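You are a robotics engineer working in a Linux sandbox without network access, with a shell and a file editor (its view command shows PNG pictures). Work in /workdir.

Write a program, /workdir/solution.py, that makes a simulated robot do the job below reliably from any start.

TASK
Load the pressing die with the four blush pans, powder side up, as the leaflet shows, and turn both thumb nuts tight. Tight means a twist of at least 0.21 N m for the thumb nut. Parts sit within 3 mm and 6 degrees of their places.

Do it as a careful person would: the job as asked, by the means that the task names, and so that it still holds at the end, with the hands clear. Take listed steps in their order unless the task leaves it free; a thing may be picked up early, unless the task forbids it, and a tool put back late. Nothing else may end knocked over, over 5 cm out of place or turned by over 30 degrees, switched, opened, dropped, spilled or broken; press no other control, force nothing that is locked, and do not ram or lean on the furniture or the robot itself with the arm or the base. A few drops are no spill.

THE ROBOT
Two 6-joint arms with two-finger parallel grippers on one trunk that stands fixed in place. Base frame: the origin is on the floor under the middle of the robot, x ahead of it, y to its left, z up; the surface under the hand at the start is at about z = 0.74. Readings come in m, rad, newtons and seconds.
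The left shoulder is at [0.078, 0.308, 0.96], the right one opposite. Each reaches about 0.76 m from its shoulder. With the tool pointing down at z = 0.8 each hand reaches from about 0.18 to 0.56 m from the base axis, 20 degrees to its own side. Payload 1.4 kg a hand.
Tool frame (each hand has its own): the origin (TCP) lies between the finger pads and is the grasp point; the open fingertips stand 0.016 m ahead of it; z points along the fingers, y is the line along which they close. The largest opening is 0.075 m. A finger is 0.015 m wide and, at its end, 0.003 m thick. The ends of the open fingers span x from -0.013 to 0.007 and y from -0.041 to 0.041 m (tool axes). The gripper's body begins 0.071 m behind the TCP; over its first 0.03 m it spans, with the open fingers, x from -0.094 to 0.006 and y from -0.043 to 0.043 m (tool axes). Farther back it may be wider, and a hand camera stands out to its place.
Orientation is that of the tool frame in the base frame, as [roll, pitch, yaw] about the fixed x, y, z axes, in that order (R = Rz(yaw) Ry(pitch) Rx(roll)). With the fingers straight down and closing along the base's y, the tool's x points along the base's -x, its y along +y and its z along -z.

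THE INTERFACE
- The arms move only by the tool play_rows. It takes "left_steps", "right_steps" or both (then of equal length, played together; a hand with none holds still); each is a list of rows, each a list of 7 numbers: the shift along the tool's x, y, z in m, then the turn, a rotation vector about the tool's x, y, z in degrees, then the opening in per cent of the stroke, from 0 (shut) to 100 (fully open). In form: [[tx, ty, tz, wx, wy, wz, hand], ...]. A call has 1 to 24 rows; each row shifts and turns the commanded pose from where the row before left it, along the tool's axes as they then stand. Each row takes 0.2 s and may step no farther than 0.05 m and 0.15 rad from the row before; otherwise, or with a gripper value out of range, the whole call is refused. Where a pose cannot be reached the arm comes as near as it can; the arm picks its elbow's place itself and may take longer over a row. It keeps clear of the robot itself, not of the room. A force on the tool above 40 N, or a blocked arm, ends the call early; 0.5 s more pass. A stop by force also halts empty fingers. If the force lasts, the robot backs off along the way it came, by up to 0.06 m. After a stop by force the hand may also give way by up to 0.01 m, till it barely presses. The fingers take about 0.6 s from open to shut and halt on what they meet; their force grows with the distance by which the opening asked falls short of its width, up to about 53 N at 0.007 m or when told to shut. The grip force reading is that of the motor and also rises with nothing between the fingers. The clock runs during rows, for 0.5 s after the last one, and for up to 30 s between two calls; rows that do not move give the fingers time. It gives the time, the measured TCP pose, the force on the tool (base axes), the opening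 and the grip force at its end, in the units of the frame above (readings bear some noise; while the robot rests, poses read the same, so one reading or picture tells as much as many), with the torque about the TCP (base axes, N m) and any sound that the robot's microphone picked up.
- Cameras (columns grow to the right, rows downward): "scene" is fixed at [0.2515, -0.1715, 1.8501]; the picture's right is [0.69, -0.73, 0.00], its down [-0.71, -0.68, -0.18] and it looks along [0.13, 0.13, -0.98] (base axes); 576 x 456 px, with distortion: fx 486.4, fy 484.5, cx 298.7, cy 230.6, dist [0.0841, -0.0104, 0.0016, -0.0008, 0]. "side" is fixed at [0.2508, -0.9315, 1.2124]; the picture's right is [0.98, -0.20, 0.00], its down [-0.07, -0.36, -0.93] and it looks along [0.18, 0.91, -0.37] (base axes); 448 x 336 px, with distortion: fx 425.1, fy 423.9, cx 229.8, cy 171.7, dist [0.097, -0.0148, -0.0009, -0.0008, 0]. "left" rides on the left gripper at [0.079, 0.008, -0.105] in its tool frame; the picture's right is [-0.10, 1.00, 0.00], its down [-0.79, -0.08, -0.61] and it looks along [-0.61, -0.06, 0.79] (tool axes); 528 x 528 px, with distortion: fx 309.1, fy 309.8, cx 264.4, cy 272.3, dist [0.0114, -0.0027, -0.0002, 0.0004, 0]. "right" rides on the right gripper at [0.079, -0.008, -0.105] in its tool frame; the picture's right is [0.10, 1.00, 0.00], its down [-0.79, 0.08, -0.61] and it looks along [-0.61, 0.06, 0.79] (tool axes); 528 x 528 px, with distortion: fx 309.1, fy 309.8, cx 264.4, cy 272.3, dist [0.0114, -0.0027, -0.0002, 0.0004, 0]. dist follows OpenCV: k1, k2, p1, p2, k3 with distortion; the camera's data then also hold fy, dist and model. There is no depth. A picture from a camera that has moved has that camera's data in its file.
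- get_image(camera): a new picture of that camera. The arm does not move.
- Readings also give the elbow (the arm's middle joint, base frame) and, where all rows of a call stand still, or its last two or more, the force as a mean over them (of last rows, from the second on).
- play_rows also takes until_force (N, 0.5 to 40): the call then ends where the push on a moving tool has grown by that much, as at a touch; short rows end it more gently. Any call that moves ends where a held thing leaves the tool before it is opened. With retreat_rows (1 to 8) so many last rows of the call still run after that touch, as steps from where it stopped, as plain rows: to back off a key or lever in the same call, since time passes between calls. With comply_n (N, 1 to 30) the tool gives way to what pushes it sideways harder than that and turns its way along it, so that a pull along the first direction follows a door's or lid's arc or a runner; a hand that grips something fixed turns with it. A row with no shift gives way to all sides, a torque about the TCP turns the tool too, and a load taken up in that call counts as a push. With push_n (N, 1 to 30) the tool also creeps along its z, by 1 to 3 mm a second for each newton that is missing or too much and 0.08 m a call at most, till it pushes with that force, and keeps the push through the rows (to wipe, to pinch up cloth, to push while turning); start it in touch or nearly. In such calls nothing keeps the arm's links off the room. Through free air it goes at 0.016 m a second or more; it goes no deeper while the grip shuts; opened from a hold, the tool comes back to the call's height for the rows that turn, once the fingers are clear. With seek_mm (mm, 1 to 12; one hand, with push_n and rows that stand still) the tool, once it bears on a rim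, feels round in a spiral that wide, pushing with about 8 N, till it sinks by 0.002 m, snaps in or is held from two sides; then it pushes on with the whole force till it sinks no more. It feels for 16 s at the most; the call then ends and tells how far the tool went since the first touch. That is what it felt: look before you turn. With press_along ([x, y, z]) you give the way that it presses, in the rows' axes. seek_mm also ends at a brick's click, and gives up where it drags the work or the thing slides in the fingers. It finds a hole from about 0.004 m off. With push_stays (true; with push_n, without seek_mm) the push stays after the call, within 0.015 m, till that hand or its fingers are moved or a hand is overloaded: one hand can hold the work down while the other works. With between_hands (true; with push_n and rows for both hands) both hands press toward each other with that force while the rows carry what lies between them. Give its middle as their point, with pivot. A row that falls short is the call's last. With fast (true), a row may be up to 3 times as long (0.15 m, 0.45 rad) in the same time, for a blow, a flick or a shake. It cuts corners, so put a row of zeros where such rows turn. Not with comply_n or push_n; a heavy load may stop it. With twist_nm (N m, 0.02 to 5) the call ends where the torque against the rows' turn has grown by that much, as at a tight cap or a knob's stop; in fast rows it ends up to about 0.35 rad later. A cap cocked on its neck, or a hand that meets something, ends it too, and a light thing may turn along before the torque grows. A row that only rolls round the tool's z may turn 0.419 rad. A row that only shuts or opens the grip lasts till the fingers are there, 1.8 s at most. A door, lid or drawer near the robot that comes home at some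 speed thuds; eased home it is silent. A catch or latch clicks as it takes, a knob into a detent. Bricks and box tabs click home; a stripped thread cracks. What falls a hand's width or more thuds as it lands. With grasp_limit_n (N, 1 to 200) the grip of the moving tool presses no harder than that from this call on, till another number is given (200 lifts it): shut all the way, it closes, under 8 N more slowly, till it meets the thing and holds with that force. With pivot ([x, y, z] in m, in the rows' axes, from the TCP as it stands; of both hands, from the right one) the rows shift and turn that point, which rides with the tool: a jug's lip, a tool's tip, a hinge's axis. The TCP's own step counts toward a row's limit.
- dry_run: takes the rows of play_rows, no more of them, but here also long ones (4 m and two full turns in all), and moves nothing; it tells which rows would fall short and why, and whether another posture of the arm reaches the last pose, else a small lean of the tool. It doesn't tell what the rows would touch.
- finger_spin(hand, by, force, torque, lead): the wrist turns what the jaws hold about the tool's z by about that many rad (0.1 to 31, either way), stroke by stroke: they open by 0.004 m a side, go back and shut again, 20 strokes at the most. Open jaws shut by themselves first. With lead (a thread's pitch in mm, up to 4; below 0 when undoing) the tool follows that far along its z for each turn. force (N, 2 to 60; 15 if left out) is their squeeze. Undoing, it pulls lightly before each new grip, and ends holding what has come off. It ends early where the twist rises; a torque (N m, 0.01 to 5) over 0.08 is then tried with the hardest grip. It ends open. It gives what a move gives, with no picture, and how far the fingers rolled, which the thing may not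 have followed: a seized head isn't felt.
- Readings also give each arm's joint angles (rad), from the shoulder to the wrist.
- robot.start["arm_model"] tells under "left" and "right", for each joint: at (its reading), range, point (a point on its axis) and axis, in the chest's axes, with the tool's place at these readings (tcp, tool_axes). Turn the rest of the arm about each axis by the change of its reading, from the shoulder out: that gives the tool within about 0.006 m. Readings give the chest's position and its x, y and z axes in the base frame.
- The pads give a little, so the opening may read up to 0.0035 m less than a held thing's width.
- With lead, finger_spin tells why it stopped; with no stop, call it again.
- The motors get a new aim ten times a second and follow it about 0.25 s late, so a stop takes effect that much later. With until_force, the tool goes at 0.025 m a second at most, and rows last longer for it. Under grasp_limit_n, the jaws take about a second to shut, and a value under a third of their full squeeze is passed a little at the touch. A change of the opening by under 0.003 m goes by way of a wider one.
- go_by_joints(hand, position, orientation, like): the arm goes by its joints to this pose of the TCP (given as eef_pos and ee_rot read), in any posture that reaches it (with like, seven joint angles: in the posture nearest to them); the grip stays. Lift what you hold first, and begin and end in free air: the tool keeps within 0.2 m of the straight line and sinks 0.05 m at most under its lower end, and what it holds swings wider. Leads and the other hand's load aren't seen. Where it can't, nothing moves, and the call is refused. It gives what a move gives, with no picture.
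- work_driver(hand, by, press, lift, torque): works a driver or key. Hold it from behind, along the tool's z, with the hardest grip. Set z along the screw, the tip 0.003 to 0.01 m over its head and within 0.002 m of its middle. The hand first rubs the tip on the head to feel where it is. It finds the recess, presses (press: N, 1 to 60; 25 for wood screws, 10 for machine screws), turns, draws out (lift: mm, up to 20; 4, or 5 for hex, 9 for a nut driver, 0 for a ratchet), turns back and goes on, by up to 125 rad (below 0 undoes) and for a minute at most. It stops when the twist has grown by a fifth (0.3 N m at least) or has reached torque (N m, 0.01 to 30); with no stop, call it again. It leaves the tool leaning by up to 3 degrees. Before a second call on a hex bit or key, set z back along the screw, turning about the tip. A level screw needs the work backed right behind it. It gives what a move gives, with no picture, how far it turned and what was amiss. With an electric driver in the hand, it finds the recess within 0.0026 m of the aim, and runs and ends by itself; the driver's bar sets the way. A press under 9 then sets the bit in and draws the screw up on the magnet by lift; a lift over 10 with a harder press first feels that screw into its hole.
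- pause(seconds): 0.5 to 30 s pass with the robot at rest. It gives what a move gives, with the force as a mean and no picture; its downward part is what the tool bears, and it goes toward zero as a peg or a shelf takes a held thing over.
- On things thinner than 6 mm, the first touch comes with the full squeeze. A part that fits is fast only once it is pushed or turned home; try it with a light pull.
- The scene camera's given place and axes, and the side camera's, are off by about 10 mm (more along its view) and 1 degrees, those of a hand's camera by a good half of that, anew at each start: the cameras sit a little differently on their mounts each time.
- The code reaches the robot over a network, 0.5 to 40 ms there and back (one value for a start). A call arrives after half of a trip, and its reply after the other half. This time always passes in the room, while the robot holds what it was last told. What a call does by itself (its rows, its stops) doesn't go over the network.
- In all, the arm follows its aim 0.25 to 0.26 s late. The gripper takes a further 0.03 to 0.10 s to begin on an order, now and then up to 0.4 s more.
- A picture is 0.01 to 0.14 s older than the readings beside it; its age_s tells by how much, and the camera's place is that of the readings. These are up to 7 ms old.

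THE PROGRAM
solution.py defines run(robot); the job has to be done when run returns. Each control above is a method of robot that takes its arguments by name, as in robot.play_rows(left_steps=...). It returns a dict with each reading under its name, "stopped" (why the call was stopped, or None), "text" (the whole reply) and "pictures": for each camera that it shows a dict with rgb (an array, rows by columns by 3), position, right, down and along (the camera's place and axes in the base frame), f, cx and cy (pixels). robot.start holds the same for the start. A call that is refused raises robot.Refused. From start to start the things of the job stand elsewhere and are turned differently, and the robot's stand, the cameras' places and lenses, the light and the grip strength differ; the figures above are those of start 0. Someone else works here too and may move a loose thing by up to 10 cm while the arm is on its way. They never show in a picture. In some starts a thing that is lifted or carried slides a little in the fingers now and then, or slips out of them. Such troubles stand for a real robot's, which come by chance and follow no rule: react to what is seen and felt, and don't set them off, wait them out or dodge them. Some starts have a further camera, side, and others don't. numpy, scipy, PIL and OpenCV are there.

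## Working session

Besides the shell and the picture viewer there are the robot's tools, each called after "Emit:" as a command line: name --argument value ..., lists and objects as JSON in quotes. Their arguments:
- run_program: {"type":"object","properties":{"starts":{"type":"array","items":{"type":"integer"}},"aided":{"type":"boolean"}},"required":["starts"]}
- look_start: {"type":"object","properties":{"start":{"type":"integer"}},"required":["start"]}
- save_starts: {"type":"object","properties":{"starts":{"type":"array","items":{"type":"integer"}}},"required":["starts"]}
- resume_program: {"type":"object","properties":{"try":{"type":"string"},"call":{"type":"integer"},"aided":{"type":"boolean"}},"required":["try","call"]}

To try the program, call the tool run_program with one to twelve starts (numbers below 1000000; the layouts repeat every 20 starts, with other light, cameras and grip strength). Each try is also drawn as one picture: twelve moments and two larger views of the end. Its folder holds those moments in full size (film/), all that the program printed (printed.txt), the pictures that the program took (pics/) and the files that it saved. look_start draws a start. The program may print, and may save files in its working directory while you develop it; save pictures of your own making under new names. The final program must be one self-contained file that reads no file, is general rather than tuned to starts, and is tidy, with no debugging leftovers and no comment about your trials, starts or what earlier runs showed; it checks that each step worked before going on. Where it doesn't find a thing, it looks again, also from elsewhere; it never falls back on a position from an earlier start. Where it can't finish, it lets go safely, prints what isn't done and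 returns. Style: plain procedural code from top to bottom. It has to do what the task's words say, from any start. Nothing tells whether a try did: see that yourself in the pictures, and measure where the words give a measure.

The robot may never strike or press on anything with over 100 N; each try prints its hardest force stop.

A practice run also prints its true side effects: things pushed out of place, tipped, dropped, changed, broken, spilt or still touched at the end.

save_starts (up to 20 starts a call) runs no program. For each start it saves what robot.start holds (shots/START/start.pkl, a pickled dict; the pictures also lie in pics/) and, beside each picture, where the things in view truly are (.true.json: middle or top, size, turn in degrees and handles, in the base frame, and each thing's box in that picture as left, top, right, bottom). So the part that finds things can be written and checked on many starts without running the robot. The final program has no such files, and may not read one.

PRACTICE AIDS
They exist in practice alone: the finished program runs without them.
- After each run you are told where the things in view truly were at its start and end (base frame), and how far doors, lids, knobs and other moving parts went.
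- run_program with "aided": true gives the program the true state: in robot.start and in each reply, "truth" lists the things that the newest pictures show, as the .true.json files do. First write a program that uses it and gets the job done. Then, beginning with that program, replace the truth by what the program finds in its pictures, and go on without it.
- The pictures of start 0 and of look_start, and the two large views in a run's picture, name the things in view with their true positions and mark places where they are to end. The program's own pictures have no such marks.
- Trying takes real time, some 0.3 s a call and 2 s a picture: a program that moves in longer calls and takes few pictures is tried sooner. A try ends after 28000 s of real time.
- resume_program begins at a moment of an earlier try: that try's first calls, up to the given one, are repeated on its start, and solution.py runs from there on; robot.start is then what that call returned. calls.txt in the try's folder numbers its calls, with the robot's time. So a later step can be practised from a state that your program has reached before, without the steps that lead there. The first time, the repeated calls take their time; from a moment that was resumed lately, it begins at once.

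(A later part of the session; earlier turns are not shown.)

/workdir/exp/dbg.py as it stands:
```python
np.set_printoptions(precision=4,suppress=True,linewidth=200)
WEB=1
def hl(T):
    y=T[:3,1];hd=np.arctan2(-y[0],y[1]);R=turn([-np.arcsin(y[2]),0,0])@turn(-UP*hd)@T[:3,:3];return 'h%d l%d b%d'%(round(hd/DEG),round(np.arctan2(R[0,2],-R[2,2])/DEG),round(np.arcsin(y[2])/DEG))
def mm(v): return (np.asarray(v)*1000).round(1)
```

```bash
cd /workdir && wc -l src/*.py && cat build.sh && cat out.sh && cat src/80_run.py
```

```text
  133 src/00_kin.py
   37 src/10_cam.py
   94 src/20_shapes.py
  106 src/25_parts.py
  205 src/30_belief.py
  166 src/40_edges.py
  308 src/45_search.py
  150 src/50_motion.py
  117 src/55_look.py
  166 src/60_grasp.py
  110 src/65_handle.py
  133 src/70_insert.py
  135 src/75_nuts.py
  108 src/80_run.py
 1968 total
#!/bin/bash
cd /workdir; cat src/*.py exp/dbg.py "$@" exp/log.py > solution.py; python3 -m py_compile solution.py
#!/bin/bash
# out.sh run [from] [to] [grep -v -E pattern]
awk -v a=${2:-28} -v b=${3:-99999} '{n=substr($1,2)+0; if((n>=a&&n<=b)||$1!~/^\[/)print}' /workdir/runs/$1/out.txt | grep -v -E "${4:-\] look}" | sed 's/array//g; s/\(\.[0-9][0-9][0-9]\)[0-9]*/\1/g; s/, / /g; s/-0\. /0 /g; s/-0\.\]/0]/g; s/\. / /g; s/\.\]/]/g; s/[()]//g; s/\b0\././g'
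# ---------------------------------------------------------------- the job

def loose_parts(world, kind):
    return [thing for thing in lying_about(world) if thing["kind"] == kind and thing["parent"] is None]


def open_seats(world, kind):
    return [seat for seat in world["seats"] if seat["kind"] == kind and seat["thing"] is None]


def nearer_hand(point):
    return HANDS[int(point[1] < 0)]


def search(world, kind):
    """Look for a missing part: where it was last, then from above, on the die and all over the table."""
    thing = next(thing for thing in world["things"] if thing["kind"] == kind and not thing["known"])
    last, die = np.append(place(thing)[:2, 3], BOARD_TOP), apply(place(world["die"]), [0, 0, 0.03])
    hands = (nearer_hand(last), other_hand(nearer_hand(last)))
    views = [(hands[0], last), ("scene", None), (hands[0], die), (hands[1], die)] + [(hand, k) for hand in hands[::-1] for k in range(len(OUTLOOKS))]
    print("search", kind, last)  #dbg
    for name, where in views:
        if name == "scene":
            shot = look(world, name) if all(park(world, hand) for hand in HANDS) else None
        else:
            work_with(world, name)
            shot = look_over(world, name, where) if np.ndim(where) == 0 else look_at(world, name, where, distance=0.27)
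        if shot is not None:
            for seat in open_seats(world, kind) if name in HANDS and kind != "thumb nut" else ():
                if likeness(world, shot, kind, seat_pose(world, seat), 0.001) > 0.7 and check_seat(world, shot, thing, seat):
                    return True
            take_stock(world, shot)
            if loose_parts(world, kind):
                return True
    return False


def bring(world, seat):
    """One attempt to fetch a part of the seat's kind and seat it, or to put it where it can be gripped better."""
    thing = max(loose_parts(world, seat["kind"]), key=lambda thing: place(thing)[1, 3])
    hand = pick_up(world, thing, seat_pose(world, seat))
    if hand is None:
        return
    way = way_in(world, hand, thing, inverse(thing["T"]), world[hand]["width"], seat_pose(world, seat), -0.002)
    if way is not None:
        seat["T"] = inverse(place(world["die"])) @ way[1]
        if seat["kind"] == "thumb nut":
            start_nut(world, hand, seat)
        else:
            insert(world, hand, seat)
    if holding(world, hand):
        put_down(world, hand)


def fill(world, kind):
    """Fill the seats of one kind; False if that can't be done."""
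    for _ in range(10 + 4 * len(open_seats(world, kind))):
        if not open_seats(world, kind) or any(world[hand]["load"] is not None for hand in HANDS):
            break
        if loose_parts(world, kind):
            bring(world, open_seats(world, kind)[0])
        elif not search(world, kind):
            break
    return not open_seats(world, kind)


def clamp(world):
    """Tighten the nuts in turn: one alone would lever the bar's other end up."""
    near, far = world["seats"][-2:]
    for seat, twist in ((far, SNUG), (near, TIGHT), (far, TIGHT), (near, TIGHT), (far, TIGHT)):
        if seat["twist"] < twist and all(nut["thing"] is not None and nut["lift"] < 0.0015 for nut in (near, far)):
            tighten(world, seat, twist)


def load_die(world):
    for kind, *_ in STACK:
        if not fill(world, kind):
            return
    clamp(world)


def finish(world):
    """Put down what is still held, take the hands away and tell what isn't done."""
    for hand in HANDS:
        if holding(world, hand):
            put_down(world, hand)
    for hand in sorted(HANDS, key=lambda hand: hand != world["working"]):
        park(world, hand)
    undone = [f"{len(open_seats(world, kind))} x {kind} not in place" for kind, *_ in STACK if open_seats(world, kind)]
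    undone += ["a thumb nut isn't tight" for seat in world["seats"][-2:] if seat["thing"] is not None and seat["twist"] < SNUG]
    print("Not done: " + "; ".join(undone) if undone else "The die is loaded; the nuts held %.2f and %.2f N m." % tuple(seat["twist"] for seat in world["seats"][-2:]))


def run(robot):
    world = new_world(robot)
    world["seats"] = new_seats()
    for hand in HANDS:
        park(world, hand)
    take_stock(world, look(world, "scene"))
    for hand in HANDS[::-1]:
        work_with(world, hand)
        for k in range(len(OUTLOOKS)):
            shot = look_over(world, hand, k)
            if shot is not None:
                take_stock(world, shot)
    if world["die"]["known"]:
        load_die(world)
    finish(world)
```

```bash
cd /workdir && cat src/65_handle.py src/70_insert.py
```

```text
# ---------------------------------------------------------------- picking up and letting go

SQUEEZE = {"blush pan": 30.0}
SLIDE = {kind: np.array([0.001] * 3 + ([0.03, 0.03, 0.0] if kind in SMALL_PARTS else [0.015, 0.04, 0.015])) for kind in SHAPES}


def other_hand(hand):
    return HANDS[hand == "left"]


def work_with(world, hand):
    world["working"] = hand
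    return park(world, other_hand(hand))


def holding(world, hand):
    arm = world[hand]
    if arm["load"] is not None and arm["gap"] < 0.6 * arm["width"]:
        lose(world, hand)
    return arm["load"] is not None


def lose(world, hand):
    """The hand's load is gone, nobody knows where."""
    arm = world[hand]
    print("The", arm["load"]["kind"], "slipped from the fingers.")
    attach(world, arm["load"], None)
    arm["load"]["known"], arm["load"] = False, None


def pick_up(world, thing, seat):
    """Grip a thing and lift it a little; gives the hand that holds it, or None."""
    grasp = plan_grasp(world, thing, seat)
    for _ in range(4):
        if grasp is None:
            return None
        hand, before = grasp["hand"], place(thing)
        print("pick", thing["kind"], hand, before[:3, 3].round(3), hl(before @ grasp["G"]), "cost %.1f" % grasp["cost"])  #dbg
        work_with(world, hand)
        set_opening(world, hand, max(grasp["gap"], 0.045) if thing["kind"] in SMALL_PARTS else grasp["gap"])
        if not travel(world, hand, hover(before @ grasp["G"])):
            world["failed grasps"].append((hand, before @ grasp["G"]))
            return None
        shot = look(world, hand, [thing])
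        there = review(world, shot, thing)
        take_stock(world, shot)
        if not there:
            return None
        if apart(before, place(thing))[0] < 0.003 and apart(before, place(thing))[1] < 0.06:
            break
        grasp = plan_grasp(world, thing, seat)
    if grasp is None or grasp["hand"] != hand or apart(world[hand]["T"], hover(place(thing) @ grasp["G"]))[1] > 0.3:
        return None
    arm = world[hand]
    set_opening(world, hand, grasp["gap"])
    float_to(world, hand, hover(place(thing) @ grasp["G"], 0.4))
    shot = look(world, hand, [thing])
    if not measure(world, shot, [thing], (5, 3), 0.45):
        review(world, shot, thing)
        return None
    T = place(thing) @ grasp["G"]
    glide(world, hand, T, 0.005)
    settle(world, hand, T)
    open_to(world, hand, 0.0, grasp_limit_n=SQUEEZE.get(thing["kind"], 200.0))
    print("gripped gap %.1f of %.1f" % (arm["gap"] * 1000, grasp["width"] * 1000), "off", ((arm["T"] - T)[:3, 3] * 1000).round(1), arm["force"], world["reply"][hand + "_gripper_force"])  #dbg
    if not -0.006 < arm["gap"] - grasp["width"] < 0.004:
        world["failed grasps"].append((hand, T))
        open_to(world, hand, grasp["gap"])
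        glide(world, hand, hover(T))
        review(world, look(world, hand, [thing]), thing)
        return None
    attach(world, thing, arm)
    thing["T"] = shifted(thing["T"], [0, -apply(thing["T"] @ grasp["G"], PAD)[1], 0])
    loosen(world, thing, 0.5 * SLIDE[thing["kind"]])
    arm.update(load=thing, width=grasp["width"])
    glide(world, hand, shifted(T, 0.012 * UP), 0.004)
    float_to(world, hand, hover(T))
    return hand if see_load(world, hand) else None


def see_load(world, hand):
    """Measure how the load lies in the fingers, where it may have slid; False if it is gone."""
    load = world[hand]["load"]
    if not holding(world, hand):
        return False
    before = load["T"]  #dbg
    shot, slide_by = look(world, hand), SLIDE[load["kind"]]
    off, share = misfit(world, shot, load, place(load), slide_by)
    if share > 0.5 and off < 3:
        loosen(world, load, slide_by * np.clip(0.5 * off - 0.3, 0.1, 1))
        measure(world, shot, [load], enough=0.4)
    else:
        for size in (2, 5, 10):
            P = world["P"].copy()
            loosen(world, load, size * slide_by)
            if lock_on(world, shot, [load], 100) and measure(world, shot, [load], enough=0.45):
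                break
            world["P"] = P
    print(" load off %.1f share %.2f" % (off, share), load["match"], mm(twist_of(load["T"] @ inverse(before))), "gap %.1f" % (world[hand]["gap"] * 1000))  #dbg
    return True


def let_go(world, hand, more=0.012):
    arm = world[hand]
    if arm["load"] is not None:
        attach(world, arm["load"], None)
        arm["load"] = None
    open_to(world, hand, arm["gap"] + more, grasp_limit_n=200.0)


# ---------------------------------------------------------------- seating a part
# A seat is a dict: the kind of part, its pose "T" in the die's axes, and the "thing" that sits there, if any.
# "entry" is how far above the seat the part meets the rim that guides it, "release" how far above it the fingers open.

STACK = [("nest plate", (0.0,), 0.025, 0.0677, 0.0005), ("blush pan", POCKETS, 0.027, 0.006, 0.0027),
         ("guide plate", (0.0,), 0.035, 0.0617, 0.0), ("brass punch", POCKETS, 0.045, 0.01, 0.0005),
         ("pressure bar", (0.0,), 0.064, 0.0317, 0.0), ("thrust collar", POSTS, 0.075, 0.0197, 0.0005),
         ("thumb nut", POSTS, 0.0885, 0.0102, 0.0072)]


def new_seats():
    return [{"kind": kind, "T": pose([0, y, z]), "entry": entry, "release": release, "thing": None, "twist": 0.0}
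            for kind, ys, z, entry, release in STACK for y in ys[::-1]]


def seat_pose(world, seat):
    return place(world["die"]) @ seat["T"]


def tool_over(world, hand, seat, lift):
    """The tool pose that holds the load this far above its seat."""
    return shifted(seat_pose(world, seat), lift * UP) @ inverse(world[hand]["load"]["T"])


def off_seat(world, thing, seat):
    """How far a thing lies from its seat, in the die's axes, and its tilt."""
    T = inverse(place(world["die"])) @ place(thing)
    return T[:3, 3] - seat["T"][:3, 3], np.arccos(np.clip(T[2, 2], -1, 1))


def pressing(arm):
    """How far the tool's aim lies below it."""
    return arm["read"][2, 3] - arm["aim"][2, 3]


def rub(world, hand, T, radius, yaw):
    """Aim the tool at T by way of small circles, and of turns to and fro about the upright, pressing now more and now less."""
    path = []
    for k in range(1, 24):
        size = min(k / 14, (23 - k) / 4, 1)
        step = size * np.array([radius * np.cos(k), radius * np.sin(k), 0.0012 * (1 + np.sin(1.7 * k))])
        path.append(readings_for(world[hand], pose(T[:3, 3] + step, turn(UP * size * yaw * np.sin(0.62 * k)) @ T[:3, :3]))[0])
    play(world, hand, path)


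def line_up(world, hand, seat):
    """Hold the load just over the rim that guides it; False if it is lost."""
    for _ in range(4):
        if not holding(world, hand):
            return False
        float_to(world, hand, tool_over(world, hand, seat, seat["entry"] + 0.004), 0.003)
        if not see_load(world, hand):
            return False
        print(" line", mm(off_seat(world, world[hand]["load"], seat)[0]))  #dbg
        if np.hypot(*off_seat(world, world[hand]["load"], seat)[0][:2]) < 0.001:
            break
    return True


def lower(world, hand, seat):
    """Lower the load onto its seat, rubbing it in where it bears on a rim; False if it won't go."""
    arm, entry = world[hand], seat["entry"]
    for attempt in range(8):
        if not line_up(world, hand, seat):
            return False
        height, stuck = entry, 0
        for _ in range(30):
            depth = 0.003 if stuck else 0.004 if height > entry - 0.005 else 0.007
            T = tool_over(world, hand, seat, max(min(height, entry + 0.001) - depth, seat["release"] - 0.0015))
            if stuck:
                rub(world, hand, T, 0.001 + 0.001 * stuck, 0.008 * stuck * (seat["kind"] in PLATES))
            else:
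                glide(world, hand, T, 0.002)
            stuck = stuck + 1 if pressing(arm) > 0.0022 else 0
            if (stuck or not holding(world, hand)) and not see_load(world, hand):
                return False
            *aside, height = off_seat(world, arm["load"], seat)[0]
            print(" low", attempt, stuck, mm([*aside, height]), "lag", mm((arm["read"] - arm["aim"])[:3, 3]), arm["force"].round())  #dbg
            if height < seat["release"] + (0.002 if stuck else 0.0007):
                return True
            if stuck > 3 or stuck and height > entry - 0.002 and np.hypot(*aside) > 0.0015 + 0.0005 * attempt:
                break
    return False


def withdraw(world, hand):
    T = world[hand]["T"]
    glide(world, hand, shifted(T, 0.012 * UP), 0.004)
    float_to(world, hand, hover(T))


def check_seat(world, shot, thing, seat):
    """Whether the picture shows the thing properly on its seat; then it is noted there."""
    T = seat_pose(world, seat)
    off, share = misfit(world, shot, thing, T, SLIDE[thing["kind"]])
    off *= np.linalg.norm(T[:3, 3] - place(shot["camera"])[:3, 3]) / shot["lens"][0]
    print("seated?", thing["kind"], mm(off), round(share, 2), round(likeness(world, shot, thing["kind"], T, 0.001), 2))  #dbg
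    if shot["placed"] and share > 0.55 and off < 0.0016:
        set_body(world, thing, T, [0.0004] * 3 + [0.003] * 3, world["die"])
        seat["thing"] = thing
    return seat["thing"] is thing


def insert(world, hand, seat):
    """Put the hand's load on its seat, and see that it sits there."""
    thing = world[hand]["load"]
    if not (travel(world, hand, tool_over(world, hand, seat, seat["entry"] + 0.014)) and see_load(world, hand) and lower(world, hand, seat)):
        return
    let_go(world, hand, 0.008)
    withdraw(world, hand)
    if not check_seat(world, look(world, hand, [thing]), thing, seat):
        shot = look_at(world, hand, place(thing)[:3, 3], [thing])
        if shot is not None and not check_seat(world, shot, thing, seat):
            loosen(world, thing, 4 * SLIDE[thing["kind"]])
            thing["known"] = lock_on(world, shot, [thing]) and measure(world, shot, [thing], enough=0.6)


def put_down(world, hand):
    """Put the load down in a free place, to be gripped anew."""
    arm = world[hand]
    thing = arm["load"]
    way = way_down(world, hand, thing, inverse(thing["T"]), arm["width"], open_places(world, thing))
    if way is None or not travel(world, hand, hover(way[1] @ inverse(thing["T"]))) or not see_load(world, hand):
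        return
    T = at_rest(world, thing, way[1]) @ inverse(thing["T"])
    print("put down", way[1][:3, 3], way[1][:3, 2], hl(T))  #dbg
    glide(world, hand, shifted(T, 0.004 * UP), 0.005)
    settle(world, hand, shifted(T, 0.0005 * UP), 0.001, 2)
    let_go(world, hand)
    withdraw(world, hand)
    review(world, look(world, hand, [thing]), thing)
```

```bash
cd /workdir && cat src/75_nuts.py src/60_grasp.py
```

```text
# ---------------------------------------------------------------- the thumb nuts

PITCH, NUT_GAP, NEARLY_HOME = 0.00125, 0.041, 0.0004
SNUG, TIGHT = 0.25, 0.36


def sweep_of(world, hand, nut, T, G, margin):
    """The widest range of turns about a post (first and last, clockwise) through which the hand can hold the grasp G on a nut at T."""
    best, first = (0.0, 0.0), None
    for yaw in np.arange(180, -181, -6) * DEG:
        P = T @ pose(R=turn(UP * yaw)) @ G
        if strain(world[hand], [P, shifted(P, 0.02 * UP)], margin) is None or grip_room(world, P, NUT_GAP, [nut]) < 0.003:
            first = None
        else:
            first = yaw if first is None else first
            best = max(best, (first, yaw), key=lambda ends: ends[0] - ends[1])
    excess = max(best[0] - best[1] - 140 * DEG, 0) / 2
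    return best[0] - excess, best[1] + excess


def swing(world, hand, T, G, first, last, step=0.14, **options):
    """Take the tool round the post from one turn to another, ending gently."""
    yaws = np.linspace(first, last, int(abs(last - first) / step) + 2)
    yaws = [*yaws[1:-1], 0.3 * yaws[-2] + 0.7 * last, last]
    return play(world, hand, [readings_for(world[hand], T @ pose(R=turn(UP * yaw)) @ G)[0] for yaw in yaws], **options)


def twist_on(world, hand, T):
    """The twist with which the hand turns the nut at T home."""
    arm = world[hand]
    return world["reply"][hand + "_wrist_torque"][2] + np.cross(arm["T"][:3, 3] - T[:3, 3], arm["force"])[2]


def post_frame(world, seat, lift):
    return pose(seat_pose(world, seat)[:3, 3] + lift * UP)


def see_nut(world, hand, nut, seat):
    """Measure how far above its seat the nut is; False if the pictures don't show it square on its post."""
    for _ in range(2):
        set_body(world, nut, post_frame(world, seat, seat["lift"]), [0.0002, 0.0002, 0.001, 0.003, 0.003, 0], world["die"])
        shot = look(world, hand)
        if shot["placed"] and measure(world, shot, [nut], (6, 4, 2.5), 0.5):
            seat["lift"] = off_seat(world, nut, seat)[0][2]
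            print(" nut", round(nut["match"], 2), mm(seat["lift"]))  #dbg
            return True
    print("no nut", nut["match"])  #dbg
    attach(world, nut, None)
    nut["known"], seat["thing"] = False, None
    return False


def start_nut(world, hand, seat):
    """Set the held nut on its post, and run it down till it is nearly home."""
    nut = world[hand]["load"]
    spin = inverse(spun_toward(pose(), np.cross(nut["T"][1, :3], UP)))
    first, last = sweep_of(world, hand, nut, post_frame(world, seat, 0.005), spin @ inverse(nut["T"]), 0.0)
    if first > last:
        seat["T"][:3, :3] = place(world["die"])[:3, :3].T @ turn(UP * first) @ spin[:3, :3]
    if not (travel(world, hand, tool_over(world, hand, seat, seat["entry"] + 0.014)) and see_load(world, hand) and lower(world, hand, seat)):
        return
    seat["lift"] = off_seat(world, nut, seat)[0][2]
    if first > last:
        swing(world, hand, post_frame(world, seat, seat["lift"] - 0.002), spin @ inverse(nut["T"]), first, last, twist_nm=0.25)
    let_go(world, hand)
    withdraw(world, hand)
    if see_nut(world, hand, nut, seat):
        seat["thing"] = nut
        run_down(world, seat)


def straddle(world, seat):
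    """Bring the open fingers of the hand that can turn it best round a nut; gives the hand, its grasp and its sweep, or None."""
    T, options = post_frame(world, seat, seat["lift"]), []
    for hand, lean in itertools.product(HANDS, np.arange(12, 49, 6) * DEG):
        G = round_grasp("thumb nut", 0.0, lean)
        first, last = sweep_of(world, hand, seat["thing"], T, G, 0.005)
        options.append((first - last - lean + 0.3 * (hand == world["working"]), hand, G, first, last))
    _, hand, G, first, last = max(options, key=lambda option: option[0])
    print("straddle", hand, hl(G), first / DEG, last / DEG)  #dbg
    P = T @ pose(R=turn(UP * first)) @ G
    set_opening(world, hand, NUT_GAP)
    if first - last < 0.3 or not work_with(world, hand) or not travel(world, hand, hover(P)):
        return None
    look(world, hand)
    float_to(world, hand, post_frame(world, seat, seat["lift"]) @ pose(R=turn(UP * first)) @ G)
    return hand, G, first, last


def run_down(world, seat):
    """Turn a nut, with a light grip, till it all but touches its collar or meets resistance."""
    hold = straddle(world, seat)
    if hold is None:
        return
    hand, G, first, last = hold
    for _ in range(60):
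        if not see_nut(world, hand, seat["thing"], seat) or seat["lift"] < NEARLY_HOME + 0.0001:
            break
        T, end = post_frame(world, seat, seat["lift"]), max(last, first - 2 * np.pi * (seat["lift"] - NEARLY_HOME) / PITCH)
        open_to(world, hand, 0.0, grasp_limit_n=20.0)
        stopped = swing(world, hand, shifted(T, -0.001 * UP), G, first, end, twist_nm=0.25)
        open_to(world, hand, NUT_GAP)
        if stopped and seat["lift"] < 0.0015:
            break
        swing(world, hand, T, G, end, first, hold=1)
        allow_for_lag(world[hand])
    withdraw(world, hand)


def tighten(world, seat, twist):
    """Turn a nut on in small steps till it holds against this twist; notes the twist that it held."""
    hold = straddle(world, seat)
    if hold is None:
        return
    hand, G, first, last = hold
    seat["twist"] = 0.0
    for _ in range(6):
        if not see_nut(world, hand, seat["thing"], seat):
            break
        T, yaw, felt = post_frame(world, seat, seat["lift"]), first, 0.0
        open_to(world, hand, 0.0, grasp_limit_n=200.0)
        while yaw > last and seat["twist"] < twist:
            step = 0.05 if felt > 0.15 or yaw == first else 0.12
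            swing(world, hand, T, G, yaw, yaw - step)
            yaw, felt, before = yaw - step, twist_on(world, hand, T), felt
            seat["twist"] = min(felt, before)
            print(" t %.2f" % felt)  #dbg
        open_to(world, hand, NUT_GAP)
        if seat["twist"] >= twist:
            break
        swing(world, hand, T, G, yaw, first, hold=1)
    print("tightened", round(seat["twist"], 2), mm(seat["lift"]))  #dbg
    withdraw(world, hand)


# ---------------------------------------------------------------- choosing grasps
# A grasp is a dict: "G" is the tool's pose in the thing's own axes, "width" what lies between the pads.

PAD = np.array([-0.0015, 0.0, 0.011])
TIP_CORNERS = np.array([[0.0051, 0.0, 0.0166], [-0.006, 0.0, 0.0166]])
# How far down a part the fingertips reach, from its middle.
TIP_LEVEL = {"blush pan": -0.001, "brass punch": -0.001, "thrust collar": -0.0028, "thumb nut": -0.005}


def pad_at(point, R):
    return pose(np.array(point) - R @ PAD, R)


def round_grasp(kind, heading, lean, short=0.0):
    """Across a round part, this much short of its middle."""
    R = tool_axes(heading, lean)
    end = np.sign(np.cos(lean)) * (abs(np.cos(lean)) > 0.45)
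    height = end * (TIP_LEVEL[kind] - np.min(end * (TIP_CORNERS - PAD) @ R[2]))
    return pad_at([-short * np.cos(heading), -short * np.sin(heading), height], R)


def grasps_of(thing):
    kind, T = thing["kind"], place(thing)
    half, grasps = HALF[kind], []
    if kind in SMALL_PARTS:
        spin = inverse(T) @ spun_toward(T, np.array([0.02, 0.0, -1.0]))
        for lean in range(-180, 180, 6):
            for heading in range(0, 360, 15):
                grasps += [{"G": spin @ round_grasp(kind, heading * DEG, lean * DEG, short), "width": 2 * half[0],
                            "cost": min(abs(lean - 15) / 18, 1.8) + 600 * short, "like": (lean, short)} for short in (0.0, 0.004, 0.007)]
            if kind != "blush pan" and abs(T[2, 2]) < 0.3:
                grasps += [{"G": spin @ pad_at([0, 0, 0], tool_axes(lean * DEG, 0, side * np.pi / 2)), "width": 2 * half[2], "cost": 2.5,
                            "like": side} for side in (1, -1)]
    else:
        pocket = max(r for _, _, r in SHAPES[kind][0]["holes"])
        for lean, heading in itertools.product(range(0, 50, 6), (0, 180)):
            if pocket > 0.01:
                R = tool_axes(heading * DEG, lean * DEG)
                height = max(-half[2], -0.003) + 0.0003 - np.min((TIP_CORNERS - PAD) @ R[2])
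                grasps += [{"G": pad_at([0, y, height], R), "width": 0.042 - 2 * pocket + 0.002, "cost": abs(lean - 21) / 30 + 20 * abs(y)}
                           for y in (-0.042, 0.0, 0.042)]
            for y, bank, z in itertools.product(np.arange(-4, 5) * 0.019, (-27, -21, -15, -8, 0, 8, 15, 21, 27), (0.001, 0.0035)):
                grasps.append({"G": pad_at([0, y, z], tool_axes((heading + 90) * DEG, lean * DEG, bank * DEG)),
                               "width": 2 * (half[0] * np.cos(bank * DEG) + half[2] * abs(np.sin(bank * DEG))),
                               "cost": 2 + abs(lean - 21) / 30 + 25 * abs(y) + abs(bank) / 25 + 100 * z})
    return [grasp for grasp in grasps if T[2, :3] @ grasp["G"][:3, 2] < -0.5]


def hover(T, share=1.0):
    return shifted(T, share * (0.025 * UP - 0.022 * T[:3, 2]))


def grip_room(world, T, gap, without):
    """How much room the open gripper has at a pose; its housing has to keep a wider berth than its fingers."""
    points = gripper_points(round(gap, 3))
    tips = points[:, 2] > -0.02
    return min(room(world, apply(T, points[tips]), without), room(world, apply(T, points[~tips]), without) - 0.007)


def strain(arm, poses, margin=0.0):
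    """Cost of how near these poses come to the end of the arm's range; None if one comes nearer than the margin."""
    least = 1.0
    for T in poses:
        q, spare = readings_for(arm, T)
        least = min(least, spare)
        if least < margin:
            return None
    return 0.008 / (0.004 + least) + 0.15 * abs(q[5])


def turns_of(kind):
    return [pose(R=turn(UP * yaw)) for yaw in np.arange(0, 360, 10 if kind in SMALL_PARTS else 180) * DEG]


def way_in(world, hand, thing, G, width, seat, margin):
    """Cost and pose of the thing for the best way to put it on its seat as it is held; None if there is none."""
    drop = POST_TOP + BOARD_TOP + 0.015 - seat[2, 3] if SHAPES[thing["kind"]][0]["holes"] else 0.025
    ways = []
    for spin in turns_of(thing["kind"]) if G[2, 2] < -0.6 and -0.73 + 30 * margin < G[2, 0] < 0.1 else ():
        cost = strain(world[hand], [shifted(seat @ spin @ G, UP * drop), seat @ spin @ G], margin)
        if cost is not None:
            eye = apply(inverse(place(world["die"])) @ seat @ spin @ G, world["cameras"][hand]["T"][:3, 3])
            rim = apply(inverse(place(world["die"])) @ seat, SHAPES[thing["kind"]][0]["rim"][:, :3])
            hidden = np.any([hidden_by(post, rim, eye, 0.001) for post in SHAPES["die"][3:]], 0)
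            ways.append((cost + 3 * hidden.mean(), seat @ spin))
    beneath = [other for other in world["things"] if other is thing or other["kind"] == "die" or other["parent"] is world["die"] and other["kind"] in PLATES]
    best = None
    for cost, T in sorted(ways, key=lambda way: way[0]):
        if best is None or cost < best[0]:
            free = grip_room(world, T @ G, width + 0.004, beneath)
            if free > margin - 0.001 and grip_room(world, shifted(T @ G, 0.004 * UP), width + 0.004, [thing]) > margin:
                cost += 250 * max(0.005 - free, 0)
                best = (cost, T) if best is None or cost < best[0] else best
    return best


def open_places(world, thing):
    """Level, empty places where a thing can be put down to be gripped anew."""
    size = HALF[thing["kind"]][0]
    found = []
    for x, y, _ in apply(place(world["board"]), corners(np.arange(-0.25, 0.03, 0.02), np.arange(-0.28, 0.29, 0.02), [0])):
        around = np.array([x, y]) + corners((-1, 0, 1), (-1, 0, 1), [0])[:, :2] * (size + 0.025)
        ground = ground_height(world, around, [thing])
        if np.ptp(ground) < 0.002 and ground[0] < BOARD_TOP + 0.003:
            free = room(world, np.column_stack([around, ground + 0.005]), [thing], floor=False)
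            found.append((np.hypot(x - 0.36, y) - 3 * free + (free < 0.005), np.array([x, y, ground[0]])))
    places = []
    for _, point in sorted(found, key=lambda entry: entry[0]):
        if all(np.linalg.norm(point - other) > 0.07 for other in places):
            places.append(point)
    return places[:7]


def way_down(world, hand, thing, G, width, places):
    """Cost and pose of the thing for the best way to put it down, upright if that can be; None if there is none."""
    kind, arm = thing["kind"], world[hand]
    facing = inverse(spun_toward(pose(), np.cross(G[:3, 1], UP) + 1e-3 * G[:3, 2]))
    attitudes = [(0, 0, 3)]
    if kind in SMALL_PARTS:
        attitudes += [(0, side * tilt, 3 + tilt / 12) for tilt in (10, 20) for side in (1, -1)]
        attitudes += [(0, 90, 7), (0, -90, 7), (90, 0, 7), (-90, 0, 7)] * (kind != "blush pan") + [(0, 180, 9)]
    for roll, pitch, price in attitudes:
        R = turn(np.array([roll, pitch, 0]) * DEG) @ facing[:3, :3]
        if R[2] @ G[:3, 2] > -0.55:
            continue
        ways = []
        for (rank, point), yaw in itertools.product(enumerate(places), np.arange(0, 360, 30) * DEG):
            out = point - arm_root(hand)
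            T = pose(point - UP * (SURFACE[kind] @ R[2]).min(), turn(UP * (yaw + np.arctan2(out[1], out[0]))) @ R)
            cost = strain(arm, [T @ G, hover(T @ G)]) if np.hypot(*out[:2]) < 0.53 else None
            if cost is not None:
                ways.append((price + cost + 0.2 * rank + (price == 7) * (1 + unit(out[:2]) @ T[:2, 2]), T))
        for cost, T in sorted(ways, key=lambda way: way[0])[:12]:
            if grip_room(world, T @ G, width + 0.012, [thing]) > 0.0005 and room(world, apply(T, SURFACE[kind]), [thing], False) > 0.008:
                return cost, at_rest(world, thing, T)
    return None


def plan_grasp(world, thing, seat, hands=HANDS):
    """The cheapest grasp that either puts the thing on its seat, or brings it to where it can be gripped better."""
    T, options, known, places = place(thing), [], {}, None
    for grasp, hand in itertools.product(grasps_of(thing), hands):
        cost = strain(world[hand], [T @ grasp["G"], hover(T @ grasp["G"])]) if joints_for(hand, T @ grasp["G"])[1] > -0.03 else None
        if cost is not None:
            tried = sum(h == hand and apart(T @ grasp["G"], P)[0] < 0.01 and apart(T @ grasp["G"], P)[1] < 0.3 for h, P in world["failed grasps"])
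            options.append((grasp["cost"] + cost + 2 * abs((T @ grasp["G"])[2, 1]) + 2 * tried + 0.5 * (hand != world["working"]), hand, grasp))
    best = (np.inf, None)
    for cost, hand, grasp in sorted(options, key=lambda option: option[0]):
        like = (hand, grasp.get("like", id(grasp)))
        if cost + known.get(like, 0.2) >= best[0]:
            continue
        P, gap = T @ grasp["G"], grasp["width"] + 0.013
        if grip_room(world, P, gap, [thing]) < -0.0005 or grip_room(world, hover(P, 0.5), gap, [thing]) < 0.002:
            continue
        cost += 300 * max(0.007 - room(world, apply(P, gripper_points(round(gap, 3))), [thing], False), 0)
        if like not in known:
            way = None if thing["kind"] in SMALL_PARTS and np.hypot(*apply(grasp["G"], PAD)[:2]) > 0.002 else way_in(world, hand, thing, grasp["G"], grasp["width"], seat, 0.0005)
            if way is None:
                places = open_places(world, thing) if places is None else places
                way = way_down(world, hand, thing, grasp["G"], grasp["width"], places)
            known[like] = np.inf if way is None else way[0]
        if cost + known[like] < best[0]:
            best = (cost + known[like], dict(grasp, hand=hand, gap=gap, cost=cost + known[like]))
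    return best[1]
```

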